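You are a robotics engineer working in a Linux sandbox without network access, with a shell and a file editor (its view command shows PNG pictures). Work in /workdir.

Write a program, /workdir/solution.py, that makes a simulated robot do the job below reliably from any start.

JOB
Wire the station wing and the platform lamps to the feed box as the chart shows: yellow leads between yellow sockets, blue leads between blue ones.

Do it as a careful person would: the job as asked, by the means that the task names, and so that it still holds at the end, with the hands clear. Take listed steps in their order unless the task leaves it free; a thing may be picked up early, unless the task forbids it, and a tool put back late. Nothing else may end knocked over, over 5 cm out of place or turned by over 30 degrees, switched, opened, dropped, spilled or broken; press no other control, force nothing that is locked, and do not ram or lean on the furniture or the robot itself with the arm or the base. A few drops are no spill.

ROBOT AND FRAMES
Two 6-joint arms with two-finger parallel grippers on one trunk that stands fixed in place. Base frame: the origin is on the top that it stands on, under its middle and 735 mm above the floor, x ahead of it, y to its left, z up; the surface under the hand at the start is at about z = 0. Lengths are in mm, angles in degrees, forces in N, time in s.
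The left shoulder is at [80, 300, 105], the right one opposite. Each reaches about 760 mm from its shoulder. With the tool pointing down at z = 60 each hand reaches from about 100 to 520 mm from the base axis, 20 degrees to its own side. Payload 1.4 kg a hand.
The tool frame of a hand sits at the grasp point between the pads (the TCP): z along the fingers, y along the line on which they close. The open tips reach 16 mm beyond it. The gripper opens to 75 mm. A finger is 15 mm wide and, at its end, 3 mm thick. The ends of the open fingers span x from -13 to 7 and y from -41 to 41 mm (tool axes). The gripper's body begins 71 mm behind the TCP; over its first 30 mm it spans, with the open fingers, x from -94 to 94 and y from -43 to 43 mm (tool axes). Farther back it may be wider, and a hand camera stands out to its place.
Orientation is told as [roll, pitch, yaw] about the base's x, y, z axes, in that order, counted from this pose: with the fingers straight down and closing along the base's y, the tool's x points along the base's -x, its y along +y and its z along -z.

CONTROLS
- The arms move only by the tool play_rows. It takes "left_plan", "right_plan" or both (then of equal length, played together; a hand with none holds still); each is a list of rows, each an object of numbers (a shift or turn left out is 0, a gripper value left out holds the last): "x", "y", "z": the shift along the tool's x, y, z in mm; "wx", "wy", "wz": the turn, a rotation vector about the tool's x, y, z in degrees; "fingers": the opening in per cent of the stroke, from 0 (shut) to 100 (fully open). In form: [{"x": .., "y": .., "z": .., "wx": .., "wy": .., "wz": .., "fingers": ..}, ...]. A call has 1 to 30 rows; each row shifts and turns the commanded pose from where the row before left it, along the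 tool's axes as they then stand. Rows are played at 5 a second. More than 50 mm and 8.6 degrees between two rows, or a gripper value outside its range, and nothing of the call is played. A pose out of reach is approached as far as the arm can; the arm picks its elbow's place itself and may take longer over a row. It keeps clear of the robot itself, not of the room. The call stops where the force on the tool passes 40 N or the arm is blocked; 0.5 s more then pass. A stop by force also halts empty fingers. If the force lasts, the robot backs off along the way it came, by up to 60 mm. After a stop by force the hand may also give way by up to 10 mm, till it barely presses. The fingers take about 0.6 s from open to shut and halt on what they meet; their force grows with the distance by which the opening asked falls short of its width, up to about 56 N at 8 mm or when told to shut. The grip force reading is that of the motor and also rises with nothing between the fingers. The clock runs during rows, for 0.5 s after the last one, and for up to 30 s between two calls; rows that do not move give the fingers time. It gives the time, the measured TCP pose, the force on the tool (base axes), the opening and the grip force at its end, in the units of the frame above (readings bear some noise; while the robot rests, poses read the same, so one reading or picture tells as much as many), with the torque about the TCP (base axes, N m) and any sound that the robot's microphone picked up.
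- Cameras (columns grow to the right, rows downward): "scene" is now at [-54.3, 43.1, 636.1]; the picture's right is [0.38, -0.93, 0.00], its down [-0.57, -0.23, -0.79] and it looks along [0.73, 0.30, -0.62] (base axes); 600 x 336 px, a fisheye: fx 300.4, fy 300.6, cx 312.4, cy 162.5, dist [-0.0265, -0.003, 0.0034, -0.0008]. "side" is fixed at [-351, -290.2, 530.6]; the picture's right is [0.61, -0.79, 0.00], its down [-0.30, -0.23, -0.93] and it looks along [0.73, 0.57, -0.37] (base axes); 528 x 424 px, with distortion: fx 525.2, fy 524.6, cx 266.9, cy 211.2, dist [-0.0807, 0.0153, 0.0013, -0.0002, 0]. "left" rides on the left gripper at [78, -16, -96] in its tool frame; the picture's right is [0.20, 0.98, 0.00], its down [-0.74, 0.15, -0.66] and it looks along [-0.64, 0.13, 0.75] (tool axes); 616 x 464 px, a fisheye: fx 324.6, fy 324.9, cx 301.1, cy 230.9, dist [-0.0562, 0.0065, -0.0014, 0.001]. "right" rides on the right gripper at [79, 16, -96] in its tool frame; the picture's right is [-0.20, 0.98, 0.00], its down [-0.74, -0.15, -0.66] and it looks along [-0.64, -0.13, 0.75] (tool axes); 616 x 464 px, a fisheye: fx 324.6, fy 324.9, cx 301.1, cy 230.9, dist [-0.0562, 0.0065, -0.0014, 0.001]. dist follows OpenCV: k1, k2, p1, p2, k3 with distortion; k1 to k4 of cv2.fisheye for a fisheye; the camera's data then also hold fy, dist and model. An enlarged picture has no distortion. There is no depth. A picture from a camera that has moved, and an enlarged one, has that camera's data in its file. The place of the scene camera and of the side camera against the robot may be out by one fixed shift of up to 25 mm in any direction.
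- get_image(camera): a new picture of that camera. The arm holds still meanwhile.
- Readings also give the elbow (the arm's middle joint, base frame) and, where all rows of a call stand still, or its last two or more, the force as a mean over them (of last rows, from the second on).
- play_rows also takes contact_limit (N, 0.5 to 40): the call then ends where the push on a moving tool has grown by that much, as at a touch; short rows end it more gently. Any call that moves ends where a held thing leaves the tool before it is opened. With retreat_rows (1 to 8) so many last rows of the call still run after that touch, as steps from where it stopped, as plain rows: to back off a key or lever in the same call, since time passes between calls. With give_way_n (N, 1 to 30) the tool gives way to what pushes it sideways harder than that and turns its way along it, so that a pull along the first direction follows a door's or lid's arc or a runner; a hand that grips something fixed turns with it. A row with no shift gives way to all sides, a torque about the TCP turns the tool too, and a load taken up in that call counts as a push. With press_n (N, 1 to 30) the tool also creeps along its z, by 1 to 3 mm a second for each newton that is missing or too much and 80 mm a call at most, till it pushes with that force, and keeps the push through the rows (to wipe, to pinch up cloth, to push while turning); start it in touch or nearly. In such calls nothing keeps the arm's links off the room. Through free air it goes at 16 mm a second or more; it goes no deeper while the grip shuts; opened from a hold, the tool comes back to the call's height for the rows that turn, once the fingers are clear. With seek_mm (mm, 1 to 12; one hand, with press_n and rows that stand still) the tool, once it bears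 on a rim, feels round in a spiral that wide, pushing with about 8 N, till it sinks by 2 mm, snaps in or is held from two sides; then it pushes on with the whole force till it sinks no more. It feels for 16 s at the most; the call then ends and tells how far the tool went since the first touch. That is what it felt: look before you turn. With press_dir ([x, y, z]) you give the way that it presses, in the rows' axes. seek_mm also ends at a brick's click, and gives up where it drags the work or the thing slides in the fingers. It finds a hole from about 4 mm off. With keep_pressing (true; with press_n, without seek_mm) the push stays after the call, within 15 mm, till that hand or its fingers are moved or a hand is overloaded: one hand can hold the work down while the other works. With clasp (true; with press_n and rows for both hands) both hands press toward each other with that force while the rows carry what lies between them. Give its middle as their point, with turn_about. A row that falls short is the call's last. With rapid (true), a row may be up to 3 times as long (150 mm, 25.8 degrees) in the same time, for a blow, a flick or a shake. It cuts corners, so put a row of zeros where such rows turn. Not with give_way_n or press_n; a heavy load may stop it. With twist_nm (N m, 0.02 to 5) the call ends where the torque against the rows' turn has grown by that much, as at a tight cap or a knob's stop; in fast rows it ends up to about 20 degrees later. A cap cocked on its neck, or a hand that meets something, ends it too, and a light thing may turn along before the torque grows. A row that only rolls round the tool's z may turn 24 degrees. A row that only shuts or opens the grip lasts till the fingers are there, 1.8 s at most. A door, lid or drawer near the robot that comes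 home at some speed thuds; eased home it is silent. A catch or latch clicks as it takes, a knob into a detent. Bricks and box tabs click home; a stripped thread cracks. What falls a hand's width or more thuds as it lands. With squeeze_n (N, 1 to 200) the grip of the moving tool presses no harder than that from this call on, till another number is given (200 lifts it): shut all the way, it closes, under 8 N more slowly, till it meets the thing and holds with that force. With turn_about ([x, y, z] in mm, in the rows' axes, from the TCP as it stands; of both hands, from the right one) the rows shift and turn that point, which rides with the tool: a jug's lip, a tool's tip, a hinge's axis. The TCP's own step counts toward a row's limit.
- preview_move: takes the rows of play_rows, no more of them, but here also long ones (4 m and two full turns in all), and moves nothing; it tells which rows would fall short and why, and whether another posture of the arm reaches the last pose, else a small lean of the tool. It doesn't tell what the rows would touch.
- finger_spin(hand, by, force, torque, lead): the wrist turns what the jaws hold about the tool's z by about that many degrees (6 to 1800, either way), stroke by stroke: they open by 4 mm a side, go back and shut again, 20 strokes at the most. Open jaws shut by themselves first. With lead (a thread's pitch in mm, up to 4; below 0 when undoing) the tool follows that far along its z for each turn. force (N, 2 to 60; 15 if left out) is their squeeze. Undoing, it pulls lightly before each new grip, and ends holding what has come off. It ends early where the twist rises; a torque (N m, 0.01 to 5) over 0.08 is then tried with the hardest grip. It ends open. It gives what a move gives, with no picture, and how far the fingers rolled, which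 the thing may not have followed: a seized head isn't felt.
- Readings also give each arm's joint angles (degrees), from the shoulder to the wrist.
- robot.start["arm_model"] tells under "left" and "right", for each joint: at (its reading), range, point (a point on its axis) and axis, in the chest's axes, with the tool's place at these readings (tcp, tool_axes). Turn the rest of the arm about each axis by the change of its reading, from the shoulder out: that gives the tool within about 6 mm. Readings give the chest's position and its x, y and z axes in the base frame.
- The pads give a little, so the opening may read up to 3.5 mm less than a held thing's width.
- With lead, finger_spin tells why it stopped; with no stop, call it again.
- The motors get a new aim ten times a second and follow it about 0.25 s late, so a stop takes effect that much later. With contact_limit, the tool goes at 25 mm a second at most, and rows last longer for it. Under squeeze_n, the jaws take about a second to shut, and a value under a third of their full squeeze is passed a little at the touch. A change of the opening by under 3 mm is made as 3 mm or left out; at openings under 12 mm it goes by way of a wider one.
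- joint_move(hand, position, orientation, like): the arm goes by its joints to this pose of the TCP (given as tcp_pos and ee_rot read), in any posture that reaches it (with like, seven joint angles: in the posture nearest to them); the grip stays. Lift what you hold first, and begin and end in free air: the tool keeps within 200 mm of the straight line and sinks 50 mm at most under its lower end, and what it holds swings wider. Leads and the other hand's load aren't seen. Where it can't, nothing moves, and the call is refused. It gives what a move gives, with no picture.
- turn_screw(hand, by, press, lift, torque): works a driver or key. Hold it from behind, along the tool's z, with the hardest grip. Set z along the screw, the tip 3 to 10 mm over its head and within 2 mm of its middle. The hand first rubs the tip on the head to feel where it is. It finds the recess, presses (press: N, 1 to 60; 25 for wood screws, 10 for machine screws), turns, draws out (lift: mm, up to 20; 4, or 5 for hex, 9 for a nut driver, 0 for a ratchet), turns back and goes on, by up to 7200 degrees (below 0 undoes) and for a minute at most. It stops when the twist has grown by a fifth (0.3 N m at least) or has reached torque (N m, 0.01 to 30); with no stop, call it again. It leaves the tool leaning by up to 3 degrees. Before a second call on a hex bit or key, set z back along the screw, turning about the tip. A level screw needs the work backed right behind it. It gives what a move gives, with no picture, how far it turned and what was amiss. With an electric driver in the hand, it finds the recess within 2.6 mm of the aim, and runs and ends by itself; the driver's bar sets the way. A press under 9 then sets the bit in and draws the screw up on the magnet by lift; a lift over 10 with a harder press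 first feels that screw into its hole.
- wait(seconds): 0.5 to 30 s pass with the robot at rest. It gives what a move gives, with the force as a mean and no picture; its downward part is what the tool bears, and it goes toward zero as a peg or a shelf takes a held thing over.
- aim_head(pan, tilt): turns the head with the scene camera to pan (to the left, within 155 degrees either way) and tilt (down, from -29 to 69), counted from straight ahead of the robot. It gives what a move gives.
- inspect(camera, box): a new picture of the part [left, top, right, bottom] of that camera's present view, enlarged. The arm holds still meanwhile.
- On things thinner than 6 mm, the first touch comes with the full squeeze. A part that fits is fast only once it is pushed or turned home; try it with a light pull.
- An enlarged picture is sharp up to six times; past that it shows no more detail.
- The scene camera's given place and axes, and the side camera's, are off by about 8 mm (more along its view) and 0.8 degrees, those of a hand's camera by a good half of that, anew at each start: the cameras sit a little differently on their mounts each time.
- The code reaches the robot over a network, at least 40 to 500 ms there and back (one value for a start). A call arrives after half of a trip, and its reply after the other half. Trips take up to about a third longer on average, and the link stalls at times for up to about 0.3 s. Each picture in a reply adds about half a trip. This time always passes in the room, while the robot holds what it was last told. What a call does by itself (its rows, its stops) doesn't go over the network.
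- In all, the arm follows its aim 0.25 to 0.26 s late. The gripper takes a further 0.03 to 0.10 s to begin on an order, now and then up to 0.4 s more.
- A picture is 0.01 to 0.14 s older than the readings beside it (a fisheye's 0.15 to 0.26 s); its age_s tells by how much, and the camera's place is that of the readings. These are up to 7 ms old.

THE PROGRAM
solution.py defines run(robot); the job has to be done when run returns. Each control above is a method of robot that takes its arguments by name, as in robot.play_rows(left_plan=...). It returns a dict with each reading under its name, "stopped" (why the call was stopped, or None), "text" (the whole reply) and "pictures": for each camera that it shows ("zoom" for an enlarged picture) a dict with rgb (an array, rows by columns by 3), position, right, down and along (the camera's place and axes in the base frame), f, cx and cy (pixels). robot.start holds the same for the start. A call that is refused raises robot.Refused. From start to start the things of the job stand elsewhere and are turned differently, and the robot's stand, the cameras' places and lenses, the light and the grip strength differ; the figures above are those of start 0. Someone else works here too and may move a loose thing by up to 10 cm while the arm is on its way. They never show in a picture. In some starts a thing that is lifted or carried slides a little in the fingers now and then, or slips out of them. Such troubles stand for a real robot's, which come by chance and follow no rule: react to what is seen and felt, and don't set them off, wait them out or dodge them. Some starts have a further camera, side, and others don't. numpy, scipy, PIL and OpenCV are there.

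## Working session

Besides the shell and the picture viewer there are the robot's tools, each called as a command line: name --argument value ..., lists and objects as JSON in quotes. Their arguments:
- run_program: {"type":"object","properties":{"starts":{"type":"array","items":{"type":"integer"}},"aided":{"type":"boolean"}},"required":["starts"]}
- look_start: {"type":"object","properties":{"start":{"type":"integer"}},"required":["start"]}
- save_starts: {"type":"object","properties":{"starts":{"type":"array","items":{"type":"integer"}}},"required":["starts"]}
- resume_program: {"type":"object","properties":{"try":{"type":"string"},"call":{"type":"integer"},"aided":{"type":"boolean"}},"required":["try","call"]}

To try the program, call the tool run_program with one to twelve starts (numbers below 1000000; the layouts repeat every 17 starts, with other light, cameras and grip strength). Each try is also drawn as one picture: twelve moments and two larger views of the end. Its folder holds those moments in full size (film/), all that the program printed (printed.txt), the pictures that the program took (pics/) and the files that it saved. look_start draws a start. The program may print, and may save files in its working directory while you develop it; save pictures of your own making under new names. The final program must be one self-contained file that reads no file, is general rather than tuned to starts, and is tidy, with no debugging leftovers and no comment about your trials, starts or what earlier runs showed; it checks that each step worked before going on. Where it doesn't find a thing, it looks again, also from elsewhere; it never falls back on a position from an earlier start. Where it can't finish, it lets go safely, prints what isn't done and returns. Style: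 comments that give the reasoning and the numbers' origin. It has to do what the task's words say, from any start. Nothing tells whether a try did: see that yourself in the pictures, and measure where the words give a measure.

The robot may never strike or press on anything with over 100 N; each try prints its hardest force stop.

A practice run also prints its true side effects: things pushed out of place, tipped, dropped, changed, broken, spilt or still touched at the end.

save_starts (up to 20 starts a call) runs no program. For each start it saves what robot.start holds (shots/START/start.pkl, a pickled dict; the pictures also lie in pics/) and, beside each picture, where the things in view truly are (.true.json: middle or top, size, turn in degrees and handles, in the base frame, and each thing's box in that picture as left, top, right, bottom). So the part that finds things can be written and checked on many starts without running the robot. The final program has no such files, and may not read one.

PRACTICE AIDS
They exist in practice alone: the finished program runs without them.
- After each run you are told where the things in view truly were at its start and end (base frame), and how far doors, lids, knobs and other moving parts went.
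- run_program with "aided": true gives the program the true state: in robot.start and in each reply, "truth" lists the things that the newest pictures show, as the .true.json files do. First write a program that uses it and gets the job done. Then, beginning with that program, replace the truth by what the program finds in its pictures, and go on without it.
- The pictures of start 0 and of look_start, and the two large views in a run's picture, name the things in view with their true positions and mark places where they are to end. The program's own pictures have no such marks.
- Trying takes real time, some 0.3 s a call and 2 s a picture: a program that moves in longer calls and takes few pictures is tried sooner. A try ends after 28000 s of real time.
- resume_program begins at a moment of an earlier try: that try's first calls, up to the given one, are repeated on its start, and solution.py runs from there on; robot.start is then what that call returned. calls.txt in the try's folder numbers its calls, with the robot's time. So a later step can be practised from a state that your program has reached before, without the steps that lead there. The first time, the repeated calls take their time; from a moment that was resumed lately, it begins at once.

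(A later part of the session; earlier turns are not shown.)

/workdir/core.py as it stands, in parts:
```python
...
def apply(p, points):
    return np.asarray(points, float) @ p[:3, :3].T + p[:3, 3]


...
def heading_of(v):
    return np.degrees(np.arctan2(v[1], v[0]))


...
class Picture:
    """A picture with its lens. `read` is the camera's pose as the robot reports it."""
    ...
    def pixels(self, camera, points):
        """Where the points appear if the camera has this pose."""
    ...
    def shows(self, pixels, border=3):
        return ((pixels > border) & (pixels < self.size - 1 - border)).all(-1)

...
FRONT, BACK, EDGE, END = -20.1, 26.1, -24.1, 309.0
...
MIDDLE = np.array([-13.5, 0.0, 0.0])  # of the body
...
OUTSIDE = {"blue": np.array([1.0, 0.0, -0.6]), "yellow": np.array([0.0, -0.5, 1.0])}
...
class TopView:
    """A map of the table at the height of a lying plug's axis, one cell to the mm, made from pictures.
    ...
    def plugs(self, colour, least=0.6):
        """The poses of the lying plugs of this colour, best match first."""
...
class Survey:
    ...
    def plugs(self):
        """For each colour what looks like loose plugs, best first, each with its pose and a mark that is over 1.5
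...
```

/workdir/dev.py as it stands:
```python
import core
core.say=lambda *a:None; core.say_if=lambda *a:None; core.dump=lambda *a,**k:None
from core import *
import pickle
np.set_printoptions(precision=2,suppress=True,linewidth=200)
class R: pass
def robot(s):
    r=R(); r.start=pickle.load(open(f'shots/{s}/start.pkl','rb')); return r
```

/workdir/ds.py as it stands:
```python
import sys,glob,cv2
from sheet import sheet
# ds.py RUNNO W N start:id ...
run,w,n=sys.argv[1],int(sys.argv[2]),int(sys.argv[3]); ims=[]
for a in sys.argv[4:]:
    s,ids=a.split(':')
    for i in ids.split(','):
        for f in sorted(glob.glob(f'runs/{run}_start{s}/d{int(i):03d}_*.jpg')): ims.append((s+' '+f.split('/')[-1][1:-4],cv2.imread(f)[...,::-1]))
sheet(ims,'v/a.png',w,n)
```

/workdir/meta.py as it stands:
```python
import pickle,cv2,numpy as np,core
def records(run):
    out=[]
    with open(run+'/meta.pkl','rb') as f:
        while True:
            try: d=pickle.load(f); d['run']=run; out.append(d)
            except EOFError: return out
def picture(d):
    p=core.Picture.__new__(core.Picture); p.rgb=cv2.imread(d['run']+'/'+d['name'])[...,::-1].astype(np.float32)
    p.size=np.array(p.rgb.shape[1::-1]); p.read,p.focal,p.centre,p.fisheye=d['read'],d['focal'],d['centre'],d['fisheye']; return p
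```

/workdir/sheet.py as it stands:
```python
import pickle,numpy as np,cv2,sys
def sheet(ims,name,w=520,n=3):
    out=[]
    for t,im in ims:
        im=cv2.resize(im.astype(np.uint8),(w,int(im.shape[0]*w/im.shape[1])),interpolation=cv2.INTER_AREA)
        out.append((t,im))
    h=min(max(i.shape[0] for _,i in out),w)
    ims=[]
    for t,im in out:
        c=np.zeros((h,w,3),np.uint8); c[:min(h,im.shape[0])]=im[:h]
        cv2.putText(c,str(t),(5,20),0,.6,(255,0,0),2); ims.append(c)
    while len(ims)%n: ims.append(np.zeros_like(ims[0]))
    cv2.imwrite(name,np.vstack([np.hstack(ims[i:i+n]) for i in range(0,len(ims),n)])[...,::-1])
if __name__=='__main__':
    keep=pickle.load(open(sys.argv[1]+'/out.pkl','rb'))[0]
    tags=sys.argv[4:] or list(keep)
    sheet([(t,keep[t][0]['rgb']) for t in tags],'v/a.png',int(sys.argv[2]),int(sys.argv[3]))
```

View /workdir/v/a.png

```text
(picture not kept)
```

```bash
cd /workdir; ls runs/022_start52/*survey* | tail -1; ls runs/020_start60/*survey* | tail -1; python3 - <<'E'
import glob,cv2
from sheet import sheet
ims=[]
for r in ('022_start52','020_start60'):
    f=sorted(glob.glob(f'runs/{r}/*survey*'))[-1]; ims.append((f[5:],cv2.imread(f)[100:750,150:900,::-1]))
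sheet(ims,'v/a.png',750,2)
E
ls runs/022_start52/pics | wc -l; ls runs/022_start52/pics | tail -5; grep -n -A42 "PLUG blue PLATFORM" runs/022_start52/log.txt | cut -c1-170 | tail -32
```

```text
runs/022_start52/d202_survey.jpg
runs/020_start60/d172_survey.jpg
746
961_zoom.png
962_scene.json
962_scene.png
963_zoom.json
963_zoom.png
305-  hover 0.4 -0.2 0.0
306-  landed [-3.07 -6.72  0.03] [0.8, 0.4, 2.0]
307-  grip 11.3 523.6
308-  held [ 0.  0. -0.] [ 3.1 -0.8 -0.2] 0.91 11.3
309-   # 64 held
310-  SOCKET -231.8 25
311-  look 0 [ 0.1  0.4  0.   0.8 -0.2  1. ] 0.86 472
312-   # 65 aim
313-  held [ 3. -3. -0.] [ 3.2 -0.8  0.1] 0.81 11.3
314-   # 66 held
315-  held [ 3. -3. -0.] [ 3.3 -0.7  0.1] 0.67 11.3
316-   # 67 held
317-  socket tip [-2.4 -0.7  2.7] lean [-2.8 -2.9] 0.59 355 [0.1, 0.4, 1.1]
318-  held [ 3. -3. -0.] [ 3.3 -0.7 -0.1] 0.69 11.3
319-   # 68 held
320-  socket tip [ 1.4 -0.7  6.2] lean [-2.8 -0.7] 0.76 462 [0.3, 0.5, 1.6]
321-  press 8 [-1.5  2.3  0.4 11.4 -5.5  0.4] [-6.2 -1.4 12.7] [0.03, -0.01, 0.02] [-1.3 -2.4  1.2 -1.8 -0.7 -3.4]
322-  held [ 3. -3. -0.] [ 3.3 -0.7  0.2] 0.71 11.3
323-   # 69 held
324-  socket tip [ 8.4 -4.7  0. ] lean [-6.  -1.8] 0.53 309 [-5.4, 3.4, 12.7]
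325-  look 0 [ 0.1  0.8 -0.1 -0.5  0.1  1.3] 0.64 347
326-   # 70 aim
327-  held [ 3. -3. -0.] [ 3.4 -0.7  0. ] 0.72 11.3
328-   # 71 held
329-  held [ 3. -3.  0.] [ 3.4 -0.7  0.1] 0.66 11.3
330-   # 72 held
331-  socket tip [ 1.3 -0.4  4.2] lean [-4.2 -3.1] 0.64 386 [0.4, 0.4, 0.8]
332-  press 8 [-1.   1.5  0.  13.4 -5.   1. ] [-5.9 -1.3 13.2] [0.07, 0.0, 0.04] [-2.1 -2.5  1.   0.  -1.2 -3.6]
333-  held [ 3. -4. -0.] [ 3.4 -0.7  0. ] 0.75 11.3
334-   # 73 held
335-  socket tip [14.3  3.3 -2.4] lean [-4.4 -3.9] 0.45 263 [-5.1, 3.2, 13.2]
336-  press 10 [-1.4  1.5  0.6 16.  -6.4  1. ] [-7.1 -0.8 15.1] [0.04, -0.04, 0.0] [-2.5 -2.8  1.8 -0.6  0.1 -2.2]
```

View /workdir/v/a.png

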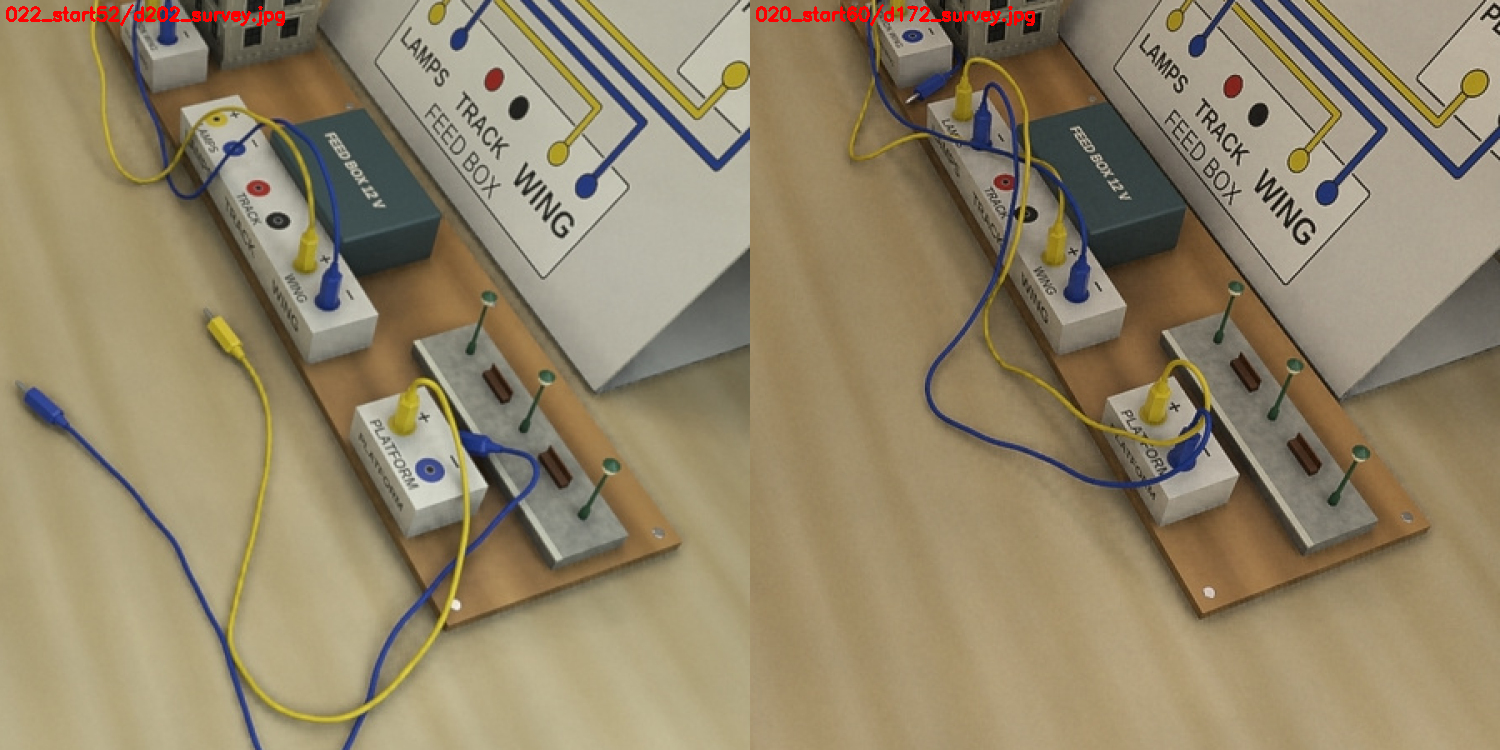

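```bash
cd /workdir && cp -r src src_ctx6 && cat > surv.py <<'E'
# recorded surveys: yields (name, camera, wide, zooms)
from dev import *
import meta,glob,json,os
def load(f):
    d=json.load(open(f[:-4]+'.json')); d['rgb']=cv2.imread(f)[...,::-1]; return Picture(d)
def surveys(run):
    recs=[r for r in meta.records(run) if r['tag']=='survey']
    files=sorted(glob.glob(run+'/pics/*.png'),key=lambda f:int(os.path.basename(f).split('_')[0]))
    js=[json.load(open(f[:-4]+'.json')) for f in files]
    out=[];k=0
    for i,(f,j) in enumerate(zip(files,js)):
        if k<len(recs) and f.endswith('zoom.png') and abs(j['f']-recs[k]['focal'][0])<1e-3 and abs(j['cx']-recs[k]['centre'][0])<1e-3:
            a=i
            while not files[a].endswith('scene.png'): a-=1
            out.append((recs[k]['name'],recs[k]['camera'],files[a],files[a+1:i],f)); k+=1
    return out
E
python3 - <<'E'
from surv import *
import time
S=surveys('runs/022_start81')
for s in S: print(s[0],s[2],len(s[3]))
name,cam,w,zs,big=S[-1]
wide=load(w); close=[load(z) for z in zs]
low,high=(-450,-520),(60,520)
t=time.time()
rough=TopView([(wide,cam)],low,high)
print([(apply(p,MIDDLE).round(),round(heading_of(p[:3,0])),round(s,2)) for p,s in rough.plugs('blue',0.3)],time.time()-t)
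top=TopView([(p,cam) for p in close+[wide]],low,high)
print([(apply(p,MIDDLE).round(),round(heading_of(p[:3,0])),round(s,2)) for p,s in top.plugs('blue',0.3)])
from sheet import sheet
def im(T): 
    a=np.stack([T.colour['yellow'],T.colour['yellow'],T.colour['blue']],-1)[520+60:520+200,450-180:450-40]*255
    return cv2.resize(a,None,fx=4,fy=4,interpolation=0).astype(np.uint8)
ims=[('rough',im(rough)),('top',im(top))]
for p in close:
    px=p.pixels(cam,(-107,120,5))
    if p.shows(px,50): ims.append(('z',p.rgb.astype(np.uint8))); break
sheet(ims,'v/a.png',500,3)
E
```

```text
d001_survey.jpg runs/022_start81/pics/022_scene.png 3
d017_survey.jpg runs/022_start81/pics/105_scene.png 2
d024_survey.jpg runs/022_start81/pics/134_scene.png 2
d031_survey.jpg runs/022_start81/pics/162_scene.png 2
d046_survey.jpg runs/022_start81/pics/229_scene.png 2
d061_survey.jpg runs/022_start81/pics/298_scene.png 2
d077_survey.jpg runs/022_start81/pics/372_scene.png 2
d096_survey.jpg runs/022_start81/pics/455_scene.png 1
d112_survey.jpg runs/022_start81/pics/522_scene.png 1
d128_survey.jpg runs/022_start81/pics/591_scene.png 0
[(array([  16., -215.,    6.]), -140, np.float32(0.45)), (array([ 22., 256.,   6.]), -110, np.float32(0.44)), (array([  31., -199.,    6.]), 50, np.float32(0.4)), (array([ 29., 277.,   6.]), 70, np.float32(0.33)), (array([  36., -207.,    6.]), 20, np.float32(0.33))] 0.9021732807159424
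[(array([  16., -215.,    6.]), -140, np.float32(0.45)), (array([ 22., 256.,   6.]), -110, np.float32(0.44)), (array([  31., -199.,    6.]), 50, np.float32(0.4)), (array([ 29., 277.,   6.]), 70, np.float32(0.33)), (array([  36., -207.,    6.]), 20, np.float32(0.33))]
```

View /workdir/v/a.png

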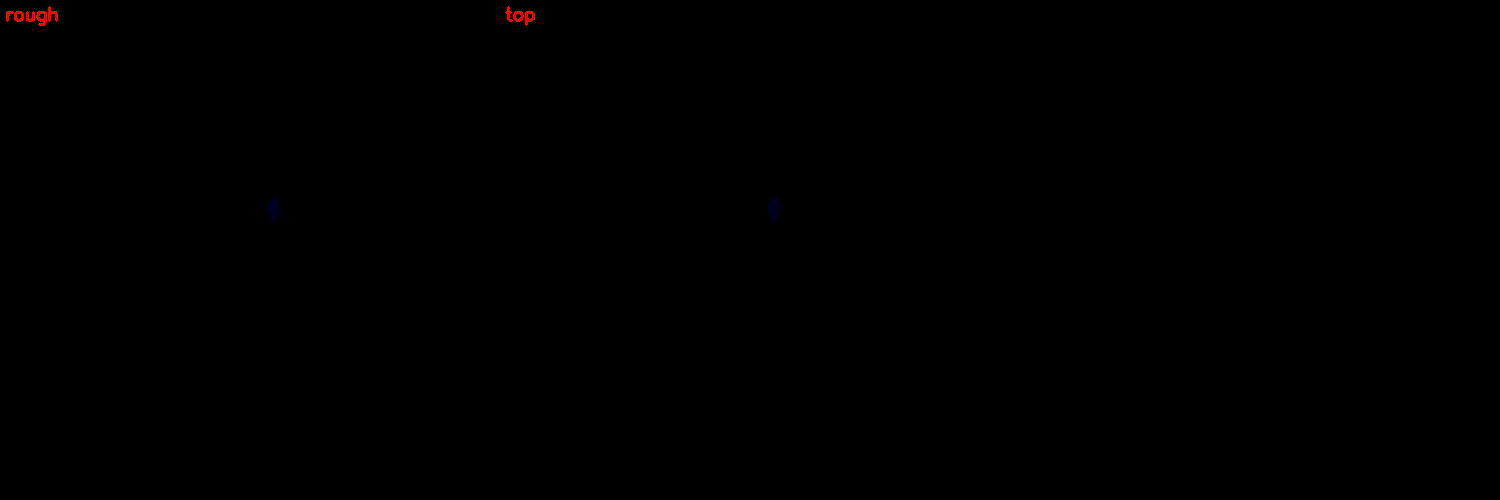

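```bash
cd /workdir && cat > t30.py <<'E'
from surv import *
import sys
low,high=(-450,-520),(60,520)
for run,ks in (('runs/022_start81',[0,4,6,7,8,9]),):
  S=surveys(run)
  for k in ks:
    name,cam,w,zs,big=S[k]
    wide=load(w); big=load(big); close=[load(z) for z in zs]
    print(name,big.size,big.focal[0]/wide.focal[0])
    rough=TopView([(big,cam),(wide,cam)],low,high)
    for c in OUTSIDE:
        print('  ',c,[(*apply(p,MIDDLE)[:2].round().astype(int).tolist(),round(heading_of(p[:3,0])),round(float(s),2)) for p,s in rough.plugs(c,0.3) if apply(p,MIDDLE)[0]<EDGE+5])
from sheet import sheet
def im(T): 
    a=np.stack([T.colour['yellow'],T.colour['yellow'],T.colour['blue']],-1)[520+60:520+200,450-180:450-40]*255
    return cv2.resize(a,None,fx=4,fy=4,interpolation=0).astype(np.uint8)
name,cam,w,zs,big=S[4]
p=[p for p in map(load,zs) if p.shows(p.pixels(cam,(-107,120,5)),50)][0]; x,y=p.pixels(cam,(-100,125,5)).astype(int)
sheet([('rough',im(rough)),('flip',p.rgb[max(y-200,0):y+200,max(x-200,0):x+200].astype(np.uint8))],'v/a.png',500,2)
E
python3 t30.py
```

```text
d001_survey.jpg [600 600] 2.329560585885486
   blue [(-58, 48, 110, 0.96), (-95, 29, 120, 0.94), (-75, 145, -50, 0.91), (-107, 120, -50, 0.91), (-51, 27, -70, 0.57), (-87, 9, -70, 0.54), (-77, 134, -80, 0.48), (-118, 139, 120, 0.46), (-91, 39, 90, 0.46), (-87, 164, 120, 0.44), (-108, 108, -80, 0.43), (-72, 155, 90, 0.41), (-68, 50, 140, 0.41), (-92, 155, 160, 0.39), (-103, 129, 90, 0.39), (-101, 49, 110, 0.38), (-80, 15, -40, 0.38), (-124, 132, 160, 0.37), (-45, 36, -30, 0.36), (-94, 118, -10, 0.35), (-119, 120, 170, 0.35), (-87, 143, 180, 0.34), (-54, 62, 70, 0.34), (-100, 20, -100, 0.34), (-63, 144, -10, 0.34), (-69, 67, 120, 0.32), (-67, 126, -60, 0.31), (-47, 47, -20, 0.31)]
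   yellow [(-75, -122, 120, 1.0), (-217, 91, -70, 0.99), (-40, -101, 120, 0.98), (-181, 106, -70, 0.98), (-29, -120, -50, 0.76), (-187, 127, 100, 0.64), (-26, -157, -90, 0.64), (-223, 112, 100, 0.62), (-63, -141, -40, 0.61), (-55, -158, -60, 0.52), (-51, -184, -80, 0.48), (-34, -172, -110, 0.48), (-233, 131, 110, 0.48), (-101, -363, -70, 0.47), (-309, 287, 120, 0.47), (-46, -110, -100, 0.47), (-176, 117, 80, 0.46), (-28, -135, 90, 0.45), (-53, -96, 160, 0.45), (-67, -359, -100, 0.44), (-30, -101, -20, 0.44), (-74, -107, 80, 0.44), (-53, -246, 90, 0.44), (-83, -125, 140, 0.43), (-39, -86, 70, 0.43), (-109, -321, -110, 0.43), (-221, 77, -110, 0.43), (-29, -183, -90, 0.42), (-101, -291, 80, 0.42), (-109, -341, -100, 0.42), (-52, -279, 70, 0.41), (-211, 100, 70, 0.41), (-245, 149, 120, 0.41), (-183, 89, -110, 0.41), (-57, -215, -100, 0.41), (-169, 99, -30, 0.41), (-197, 142, 120, 0.4), (-64, -311, -110, 0.4), (-265, 211, 100, 0.39), (-67, -334, 100, 0.39), (-218, 180, -80, 0.39), (-41, -226, 60, 0.39), (-205, 84, -30, 0.38), (-79, -246, -130, 0.38), (-227, 92, 160, 0.38), (-228, 207, 120, 0.38), (-79, -370, -140, 0.38), (-23, -114, -20, 0.37), (-191, 107, 160, 0.37), (-279, 225, 130, 0.37), (-64, -124, -20, 0.36), (-263, 188, -80, 0.36), (-84, -270, 50, 0.36), (-300, 267, -70, 0.36), (-308, 302, 100, 0.35), (-231, 231, 100, 0.35), (-57, -267, -110, 0.34), (-37, -205, 70, 0.34), (-231, 107, 150, 0.34), (-208, 162, -70, 0.34), (-195, 123, 150, 0.33), (-90, -109, 150, 0.33), (-73, -144, -100, 0.33), (-39, -121, -110, 0.32), (-256, 271, 120, 0.32), (-54, -85, 140, 0.32), (-168, 111, 50, 0.32), (-31, -91, 20, 0.31), (-241, 250, 110, 0.31), (-214, 70, -90, 0.31), (-59, -193, -110, 0.31), (-278, 237, 110, 0.3), (-83, -102, 120, 0.3), (-253, 180, -60, 0.3)]
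d046_survey.jpg [600 600] 2.329560585885486
   blue [(-94, 30, 110, 0.94), (-107, 120, -50, 0.91), (-75, 145, -50, 0.91), (-87, 9, -70, 0.57), (-77, 134, -80, 0.48), (-118, 139, 120, 0.47), (-87, 164, 120, 0.45), (-108, 108, -80, 0.43), (-72, 155, 90, 0.41), (-104, 32, 140, 0.4), (-92, 155, 160, 0.39), (-103, 129, 90, 0.39), (-124, 132, 160, 0.38), (-80, 15, -40, 0.35), (-94, 118, -10, 0.35), (-119, 120, 170, 0.35), (-87, 143, 180, 0.34), (-63, 144, -10, 0.34), (-90, 44, 70, 0.33), (-105, 49, 120, 0.32), (-67, 126, -60, 0.31), (-99, 16, -100, 0.3), (-27, -247, 180, 0.3)]
   yellow [(-93, -117, 140, 1.0), (-217, 91, -70, 0.99), (-181, 106, -70, 0.98), (-187, 127, 100, 0.64), (-224, 112, 100, 0.62), (-75, -130, -20, 0.62), (-61, -144, -40, 0.51), (-48, -169, -60, 0.49), (-236, 131, 120, 0.49), (-46, -259, 80, 0.47), (-176, 117, 80, 0.46), (-43, -189, -70, 0.46), (-47, -221, -100, 0.46), (-99, -123, 160, 0.45), (-47, -362, -80, 0.45), (-82, -115, 0, 0.43), (-33, -374, 180, 0.43), (-221, 77, -110, 0.42), (-98, -102, 100, 0.42), (-198, 143, 120, 0.41), (-211, 100, 70, 0.41), (-169, 99, -30, 0.41), (-183, 89, -110, 0.41), (-54, -341, -100, 0.4), (-53, -293, 100, 0.39), (-242, 151, 110, 0.39), (-265, 211, 100, 0.39), (-218, 180, -80, 0.39), (-205, 84, -30, 0.39), (-54, -315, 100, 0.38), (-227, 204, 120, 0.38), (-191, 107, 160, 0.38), (-228, 92, 160, 0.37), (-263, 188, -80, 0.36), (-279, 225, 130, 0.36), (-232, 233, 100, 0.35), (-84, -136, -80, 0.35), (-88, -106, 40, 0.33), (-208, 171, -60, 0.33), (-195, 123, 150, 0.33), (-45, -281, -80, 0.33), (-232, 108, 150, 0.32), (-168, 111, 50, 0.32), (-223, 214, 100, 0.31), (-49, -200, -100, 0.31), (-308, 285, 120, 0.31), (-248, 258, 120, 0.31), (-214, 70, -90, 0.31), (-253, 180, -60, 0.3), (-278, 237, 110, 0.3)]
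d077_survey.jpg [600 600] 2.329560585885486
   blue [(-94, 30, 110, 0.94), (-107, 120, -50, 0.91), (-75, 145, -50, 0.9), (-87, 9, -70, 0.57), (-77, 134, -80, 0.49), (-118, 139, 120, 0.47), (-88, 163, 120, 0.44), (-74, 157, 90, 0.44), (-108, 108, -80, 0.43), (-104, 32, 140, 0.4), (-103, 129, 90, 0.39), (-65, 146, -20, 0.38), (-124, 132, 160, 0.38), (-92, 153, 160, 0.36), (-80, 15, -40, 0.36), (-94, 118, -10, 0.35), (-119, 120, 170, 0.35), (-90, 44, 70, 0.33), (-88, 142, 180, 0.32), (-106, 47, 120, 0.32), (-98, 51, 100, 0.32), (-99, 16, -100, 0.3), (-27, -247, 180, 0.3)]
   yellow [(-93, -117, 140, 1.0), (-21, 286, 80, 0.73), (-29, 265, -120, 0.64), (-36, 88, -140, 0.64), (-75, -130, -20, 0.62), (-33, 245, -110, 0.61), (-33, 222, -90, 0.56), (-68, 101, -90, 0.53), (-52, 87, -170, 0.53), (-61, -144, -40, 0.51), (-48, -169, -60, 0.49), (-69, 123, 90, 0.49), (-39, 199, -100, 0.49), (-46, -259, 80, 0.46), (-47, -221, -100, 0.46), (-43, -189, -70, 0.46), (-99, -123, 160, 0.45), (-47, -362, -80, 0.45), (-82, -115, 0, 0.43), (-33, -374, 180, 0.43), (-98, -102, 100, 0.42), (-50, 184, -120, 0.4), (-54, -341, -100, 0.4), (-21, 262, -90, 0.4), (-53, -293, 100, 0.4), (-54, -315, 100, 0.39), (-58, 162, -120, 0.37), (-84, -136, -80, 0.35), (-88, -106, 40, 0.34), (-42, 220, -120, 0.34), (-60, 132, 60, 0.33), (-45, -281, -80, 0.33), (-55, 78, -150, 0.32), (-49, -200, -100, 0.31)]
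d096_survey.jpg [600 600] 2.329560585885486
   blue [(-94, 30, 110, 0.94), (-107, 120, -50, 0.65), (-87, 9, -70, 0.57), (-118, 139, 110, 0.48), (-104, 32, 140, 0.4), (-109, 140, 80, 0.39), (-116, 117, -110, 0.38), (-126, 136, 140, 0.36), (-80, 15, -40, 0.35), (-90, 44, 70, 0.33), (-105, 49, 120, 0.32), (-99, 16, -100, 0.31), (-100, 125, -20, 0.3), (-125, 118, -140, 0.3), (-27, -247, 180, 0.3)]
   yellow [(-93, -117, 140, 1.0), (-20, 289, 70, 0.72), (-28, 268, -110, 0.65), (-75, -130, -20, 0.62), (-39, 84, -150, 0.57), (-41, 253, -130, 0.52), (-61, -144, -40, 0.51), (-89, 71, -170, 0.51), (-48, -169, -60, 0.49), (-107, 84, -80, 0.47), (-46, -259, 80, 0.46), (-47, -221, -100, 0.46), (-43, -189, -70, 0.46), (-99, -123, 160, 0.45), (-47, -362, -80, 0.45), (-82, -115, 0, 0.43), (-33, -374, 180, 0.43), (-48, 234, -120, 0.42), (-98, -102, 100, 0.42), (-54, 85, -170, 0.42), (-59, 75, -150, 0.4), (-54, -341, -100, 0.4), (-93, 141, -120, 0.4), (-62, 186, 50, 0.4), (-53, -294, 100, 0.39), (-83, 162, -130, 0.38), (-113, 105, 100, 0.38), (-54, -316, 100, 0.38), (-48, 217, -100, 0.35), (-84, -136, -80, 0.35), (-88, -106, 40, 0.33), (-45, -281, 70, 0.33), (-20, 103, 50, 0.32), (-49, -200, -100, 0.31)]
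d112_survey.jpg [600 600] 2.329560585885486
   blue [(-104, 118, -70, 0.64), (-108, 104, -110, 0.42), (-98, 127, 70, 0.39), (-110, 139, 110, 0.35), (-100, 97, -80, 0.31)]
   yellow [(-93, -117, 140, 1.0), (-21, 92, 20, 0.72), (-24, 278, -110, 0.72), (-75, -130, -20, 0.6), (-37, 261, -130, 0.56), (-41, 83, -150, 0.55), (-93, 72, -170, 0.51), (-63, -143, -40, 0.5), (-117, 94, -100, 0.49), (-48, -170, -60, 0.47), (-45, 242, -120, 0.46), (-43, -190, -70, 0.45), (-99, -123, 160, 0.45), (-42, -210, -80, 0.45), (-47, -362, -80, 0.44), (-83, -114, 0, 0.43), (-98, -102, 100, 0.43), (-56, 84, -170, 0.43), (-30, -375, -170, 0.42), (-110, 81, -70, 0.42), (-50, -239, 100, 0.41), (-64, 74, -150, 0.4), (-44, -260, -80, 0.4), (-30, 256, -100, 0.4), (-63, 188, 50, 0.4), (-54, -341, -100, 0.4), (-53, -293, 100, 0.39), (-113, 116, 80, 0.39), (-95, 149, -130, 0.38), (-54, -315, 100, 0.38), (-82, 167, -130, 0.37), (-47, 223, -100, 0.35), (-84, -136, -80, 0.35), (-52, -271, 100, 0.35), (-89, -105, 40, 0.33), (-112, -109, 170, 0.31), (-42, -235, -80, 0.31), (-56, 220, -120, 0.31)]
d128_survey.jpg [600 600] 2.329560585885486
   blue [(-104, 118, -70, 0.64), (-108, 104, -110, 0.42), (-98, 127, 70, 0.39), (-110, 139, 110, 0.36), (-100, 97, -80, 0.31)]
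   yellow [(-21, 92, 20, 0.73), (-24, 278, -110, 0.72), (-24, -179, -80, 0.66), (-32, -157, 120, 0.61), (-26, -33, 50, 0.61), (-32, -124, -70, 0.59), (-41, 83, -150, 0.56), (-37, 261, -130, 0.56), (-49, -80, -100, 0.54), (-43, -53, -130, 0.53), (-38, -103, 100, 0.51), (-93, 72, -170, 0.51), (-117, 94, -100, 0.5), (-45, 242, -120, 0.47), (-56, 84, -170, 0.43), (-110, 81, -70, 0.43), (-64, 74, -150, 0.41), (-24, -154, 90, 0.41), (-37, -137, -100, 0.41), (-113, 116, 80, 0.4), (-30, 256, -100, 0.4), (-63, 188, 50, 0.4), (-95, 149, -130, 0.38), (-47, -101, 130, 0.38), (-82, 167, -130, 0.37), (-47, 223, -100, 0.36), (-56, 220, -120, 0.31)]
```

View /workdir/v/a.png

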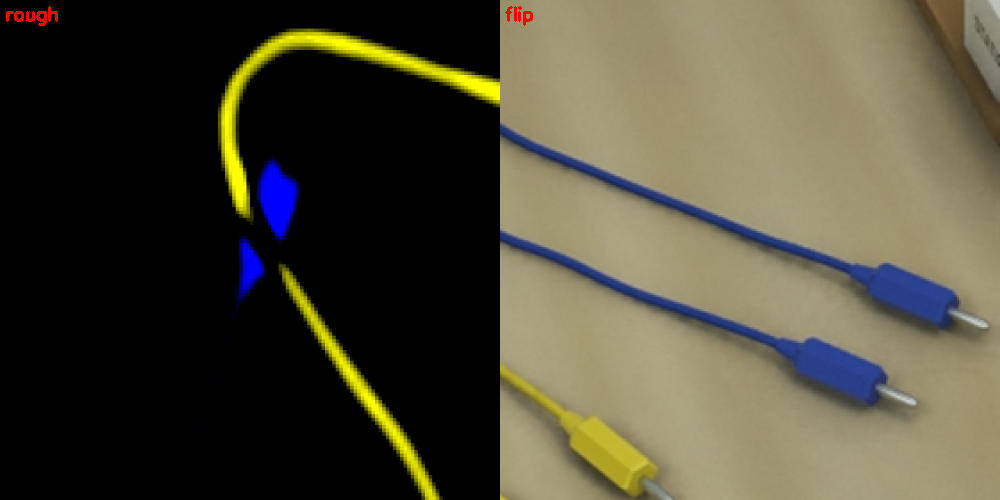

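```bash
cd /workdir && python3 ds.py 022 480 3 52:65,68,69,72,73 && ls runs/022_start52 | sed -n '58,78p' | tr '\n' ' '; sed -n 336,346p runs/022_start52/log.txt | cut -c1-170
```

```text
d057_held.jpg d058_survey.jpg d059_before.jpg d060_find.jpg d061_lying.jpg d062_lying.jpg d063_lying.jpg d064_held.jpg d065_aim.jpg d066_held.jpg d067_held.jpg d068_held.jpg d069_held.jpg d070_aim.jpg d071_held.jpg d072_held.jpg d073_held.jpg d074_depth.jpg d075_seat.jpg d076_seat.jpg d077_depth.jpg   press 10 [-1.4  1.5  0.6 16.  -6.4  1. ] [-7.1 -0.8 15.1] [0.04, -0.04, 0.0] [-2.5 -2.8  1.8 -0.6  0.1 -2.2]
  press 12 [-1.   1.6  1.7 16.4 -5.7  1.1] [-6.9  2.3 25.7] [0.82, 3.11, -0.35] [-4.2 -4.5  2.9 -2.1  0.3 -6.9]
STOPPED stopped in row 4 (left hand): the force on the tool passed its limit a 582.7 [-0.4  5.1  2.7 16.8 -3.3  4. ] [-0.6, 1.6, 5.8]
  press 14 [0. 0. 0. 0. 0. 0.] [-1.5  0.7  5.8] [0.34, 0.94, -0.28] [-5.9 -6.8  1.4 -2.9 -2.6  3.9]
  INSERTED False 588.2
NOTE anchored [ 0.27 -1.79  1.34 -1.79  1.21 -1.03] [ 0.01  0.13  0.07 -0.2   0.14 -0.17]
  DEPTH -231.8 8.5 0.17 [(13, np.float64(0.12)), (12, np.float64(0.16)), (13, np.float64(0.16)), (9, np.float64(0.14)), (9, np.float64(0.17)), (8, np.float64(0.17)), (3, 
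   # 74 depth
  SEAT -231.8 8.5 26 0
  look 0 [ 0.3  0.1 -0.1  0.  -0.9 -0.4] 0.98 402
  look 0 [ 0.1 -0.  -0.1  0.2 -0.5 -0.2] 0.98 364
```

View /workdir/v/a.png

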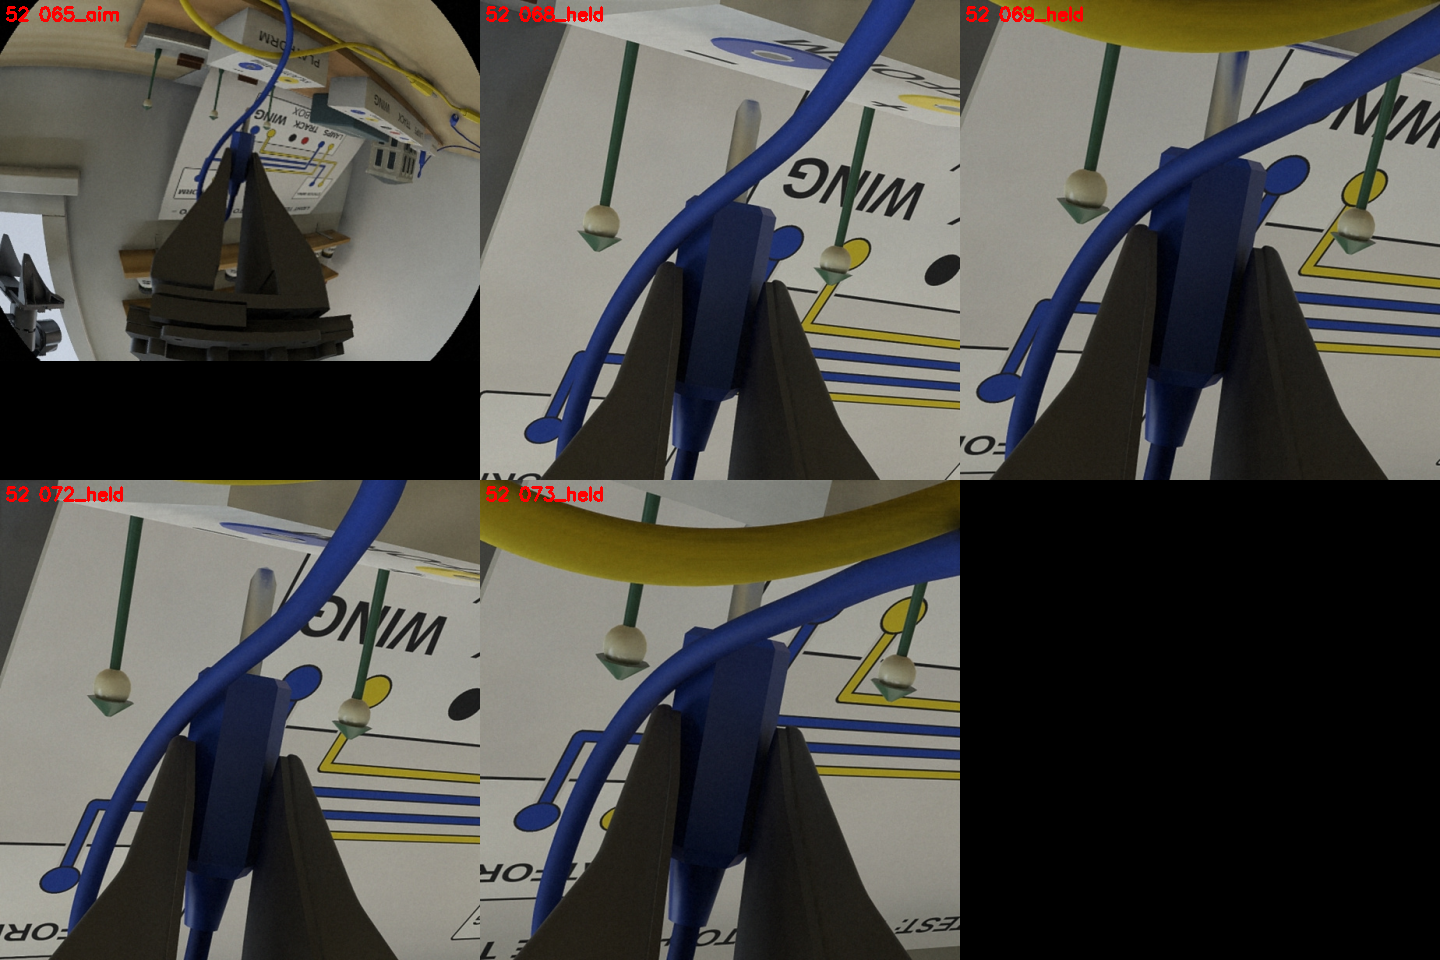

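```bash
cd /workdir && cat > tips.py <<'E'
import sys,re,glob,numpy as np
np.set_printoptions(precision=1,suppress=True,linewidth=200)
rows=[]
def nums(s): return [float(x) for x in re.findall(r'-?\d+\.?\d*(?:e-?\d+)?',s)]
for d in sys.argv[1:]:
    L=open(d+'/log.txt').read().split('\n'); tip=None; held0=None
    for i,l in enumerate(L):
        s=l.strip()
        if s.startswith('held'): held=nums(s)
        if s.startswith('SOCKET'): held0=held; sock=nums(s)
        if s.startswith('socket tip'):
            n=nums(s)
            if pressed: rows.append((d[5:],sock,tip,n,held0,held))
            tip=n; pressed=False
        if s.startswith('press 8'): pressed=True
        if s.startswith('SOCKET'): pressed=False
A=np.array([r[3][:3] for r in rows]); ins=(A[:,2]<-3)&(np.hypot(A[:,0],A[:,1])<4)
print(len(rows),'inside',ins.sum(),'mean',A[ins].mean(0),'sd',A[ins].std(0))
dp=np.array([r[5][1]-r[4][1] for r in rows]); print('dpitch',np.percentile(dp,[2,10,50,90,98]),'corr x~dpitch',np.polyfit(dp[ins],A[ins,0],1))
for r,ok in zip(rows,ins):
    if not ok or abs(r[3][0])>1.7: print(r[0],r[1],'aim',r[2][:5],'after',r[3][:6],'held',r[4][:2],r[5][:2],r[5][3:7])
E
python3 tips.py runs/020_* runs/021_* runs/022_*
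```

```text
112 inside 103 mean [ 0.   0.2 -7.5] sd [0.5 0.3 1.2]
dpitch [-3.8 -1.   0.   1.   1. ] corr x~dpitch [0.2 0.1]
020_start49 [-231.8, 0.0] aim [1.6, -0.8, 2.8, -2.0, -0.0] after [0.3, -0.6, -0.6, -0.6, 0.1, 0.83] held [1.0, 2.0] [2.0, 1.0] [-1.2, 0.6, -1.5, 0.86]
020_start51 [197.8, 0.0] aim [0.3, -0.3, 3.1, -2.1, -0.0] after [-0.6, -2.1, 0.0, -1.2, 0.5, 0.85] held [-1.0, 1.0] [-2.0, 0.0] [1.9, -0.1, -2.9, 0.77]
020_start58 [60.95, -40.0] aim [1.0, -0.9, 2.8, -1.9, 1.5] after [0.5, -0.6, -1.1, -0.5, 0.9, 0.75] held [-0.0, 1.0] [-1.0, 0.0] [0.5, -0.9, -0.0, 0.7]
020_start64 [-94.95, 40.0] aim [-0.1, -0.0, 1.7, -1.8, -1.1] after [0.0, 0.4, -1.2, -1.3, -1.4, 0.7] held [-1.0, 1.0] [-1.0, 1.0] [-0.8, -0.5, -0.8, 0.73]
022_start52 [-231.8, 25.0] aim [1.4, -0.7, 6.2, -2.8, -0.7] after [8.4, -4.7, 0.0, -6.0, -1.8, 0.53] held [0.0, 0.0] [3.0, -3.0] [3.3, -0.7, 0.2, 0.71]
022_start52 [-231.8, 25.0] aim [1.3, -0.4, 4.2, -4.2, -3.1] after [14.3, 3.3, -2.4, -4.4, -3.9, 0.45] held [0.0, 0.0] [3.0, -4.0] [3.4, -0.7, 0.0, 0.75]
022_start52 [-94.95, 40.0] aim [0.5, 0.9, 3.0, -1.5, -1.5] after [0.3, 1.0, 0.1, -1.1, -1.2, 0.75] held [30.0, -2.0] [88.0, -2.0] [-0.1, -1.6, -2.7, 0.59]
022_start77 [197.8, 0.0] aim [1.1, 0.3, 3.8, -1.2, 0.4] after [0.2, -1.9, -0.0, -0.7, 1.0, 0.78] held [31.0, -4.0] [30.0, -6.0] [5.3, -0.2, -0.7, 0.73]
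022_start81 [197.8, 0.0] aim [0.5, 0.3, 5.6, -2.5, -0.4] after [-0.7, -2.1, -0.0, -1.6, 0.3, 0.79] held [-5.0, 1.0] [-6.0, 1.0] [1.2, 0.0, -0.7, 0.82]
```

```bash
cd /workdir && cat > piv2.py <<'E'
import sys,re
n=bad=0
for d in sys.argv[1:]:
    L=[re.sub(r'\s+',' ',l.strip()).replace('. ',' ').replace('.]',']').replace('[ ','[') for l in open(d+'/log.txt') if not l.strip().startswith(('#','look'))]
    for i,l in enumerate(L):
        if l.startswith('PLUG'): plug=l
        if l.startswith('REGRIP'):
            n+=1; j=i+1
            while j<len(L) and not L[j].startswith(('SOCKET','TROUBLE')): j+=1
            if j<len(L) and L[j].startswith('TROUBLE'):
                bad+=1; print(d[5:],plug[5:].rsplit(' ',2)[0],'|',L[i-1],'|',' | '.join(x[:70] for x in L[i:j]))
print(n,bad)
E
python3 piv2.py runs/021_* runs/022_*
```

```text
022_start52 yellow STATION WING [-143 129 6] -84 (5, False, 0) | held [0 -29 0] [-4.8 -1.4 -1.5] 0.74 11.3 | REGRIP at [-190 40 6] -64 | down -1.2872456625257662 [-0.1, 0.2, 5.1] | pivoted [1.02 -4.04 1.2 0.7 3.1 ] 1.7 12.3 [-2.3, -1.0, 3.7] | grip 11.5 467.0 | held [31 1 1] [-6.2 -0.7 0.6] 0.64 11.5
022_start52 yellow WING [-201 121 6] -125 (5, False, 0) | held [-2 -31 0] [1.8 -0.8 1.7] 0.77 11.2 | REGRIP at [-250 160 6] 175 | down 1.9182380004219226 [-0.4, -1.0, 3.9] | pivoted [1.24 0.91 -0.8 4.21 0.98] 2.4 12.0 [-3.8, -1.1, 2.6] | grip 0.0 1084.1
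022_start52 yellow WING [-254 157 6] -161 (-15, False, 0) | held [-2 -48 -1] [3.3 -0.7 1.2] 0.78 11.2 | REGRIP at [-290 180 6] 179 | down 2.7861527213573947 [-0.4, -0.1, 5.4] | pivoted [1.01 1.19 -0.95 4.55 1.2 ] 2.2 12.0 [-4.1, -1.8, 2.3] | grip 8.5 1151.4 | held [23 2 1] [3.9 -0.7 -6 ] 0.76 9.2
022_start52 blue WING [-89 32 6] -105 (15, False, 0) | held [1 -19 0] [1.3 -0.7 0.3] 0.74 11.3 | REGRIP at [-70 0 6] -65 | down 0.9115754492194075 [0.1, 1.1, 6.7] | pivoted [-0.68 -1.28 0.99 2.28 3.53] 2.0 12.0 [-3.7, 0.0, 1.2] | grip 10.4 1226.0 | STOPPED stopped in row 1 (left hand): the held thing left the tool; th
022_start52 yellow WING [-291 180 6] -173 (25, False, 0) | held [-0 -9 -0] [0.7 -0.7 1.1] 0.83 11.3 | REGRIP at [-290 140 6] -173 | down 0.15512943869740958 [-1.9, -0.5, 3.2] | pivoted [0.71 1.05 -0.61 0.87 4.15] 1.1 12.3 [-4.1, -0.7, 2.6] | grip 11.3 1287.6 | held [0 -6 -0] [1.7 -0.8 0.4] 0.82 11.3
022_start63 blue LAMPS [-200 -64 5] 119 (34.0, False, 0) | held [-2 5 1] [7.9 -0 -3.7] 0.89 11.2 | REGRIP at [-130 -40 6] 89 | down 2.933084291237517 [-0.8, -1.3, 7.6] | pivoted [1.94 0.06 -0.88 1.6 -2.05] 0.9 11.8 [2.0, -2.1, 1.9] | grip 11.2 595.7 | held [0 0 1] [10.5 -0.2 -0.2] 0.93 11.2
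022_start67 yellow LAMPS [-113 -117 5] 92 (5, False, 0) | held [-1 -28 -0] [2 -0.1 3.2] 0.89 11.8 | REGRIP at [-110 -80 6] 52 | down -0.3769104084754842 [0.1, 1.1, 3.4] | pivoted [0.29 -0.9 -0.94 0.93 -1.62] 2.2 12.0 [-1.2, 4.1, 3.1] | grip 0.0 435.0
022_start67 yellow LAMPS [-102 -68 6] 78 (-15, False, 0) | held [-1 -48 -0] [2.3 -0.1 1.5] 0.82 11.8 | REGRIP at [-90 -40 6] 58 | down 0.7215747102969461 [-0.9, -0.5, 6.8] | pivoted [-0.14 -1.36 -1.16 1.59 -3.38] 1.1 12.0 [-1.9, 3.2, 2.5] | grip 9.5 489.1 | held [14 3 5] [3.4 0.6 -5.1] 0.75 9.2
022_start77 blue STATION WING [-53 107 6] -102 (-5, False, 0) | held [1 -38 1] [1.1 0.2 2.9] 0.79 11.4 | REGRIP at [-90 40 6] -62 | down -1.1884105623338135 [-1.7, 2.2, 6.0] | pivoted [-0.76 -0.62 0.73 -2.24 2.8 ] 0.4 12.2 [-4.0, -1.1, 1.8] | grip 10.3 210.7 | held [28 -11 3] [2.1 -1.1 -3.3] 0.69 10.3
022_start77 blue STATION WING [-95 42 6] -81 (15, False, 0) | held [2 -18 -0] [0.9 0.2 -0.9] 0.79 11.4 | REGRIP at [-90 0 6] -71 | down 0.38135688320334005 [-2.3, 0.1, 7.5] | pivoted [-0.4 -0.89 0.69 -2.48 4.37] 0.2 12.2 [-3.3, -0.3, 3.2] | grip 10.6 266.9 | held [24 -11 3] [1.1 -1 -3.4] 0.64 10.3
022_start77 blue STATION WING [-96 4 6] -88 (15, False, 0) | held [1 -18 -0] [0.4 -0.1 -0.2] 0.79 11.4 | REGRIP at [-90 -40 6] -88 | down 0.1398662743774981 [-1.4, 0.8, 7.0] | pivoted [0.03 -0.53 1.14 1.92 5.3 ] 0.9 12.2 [-2.6, 0.5, 2.3] | grip 10.3 480.4 | held [32 -12 4] [-1.4 -0.9 -2.4] 0.72 10.3
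51 11
```

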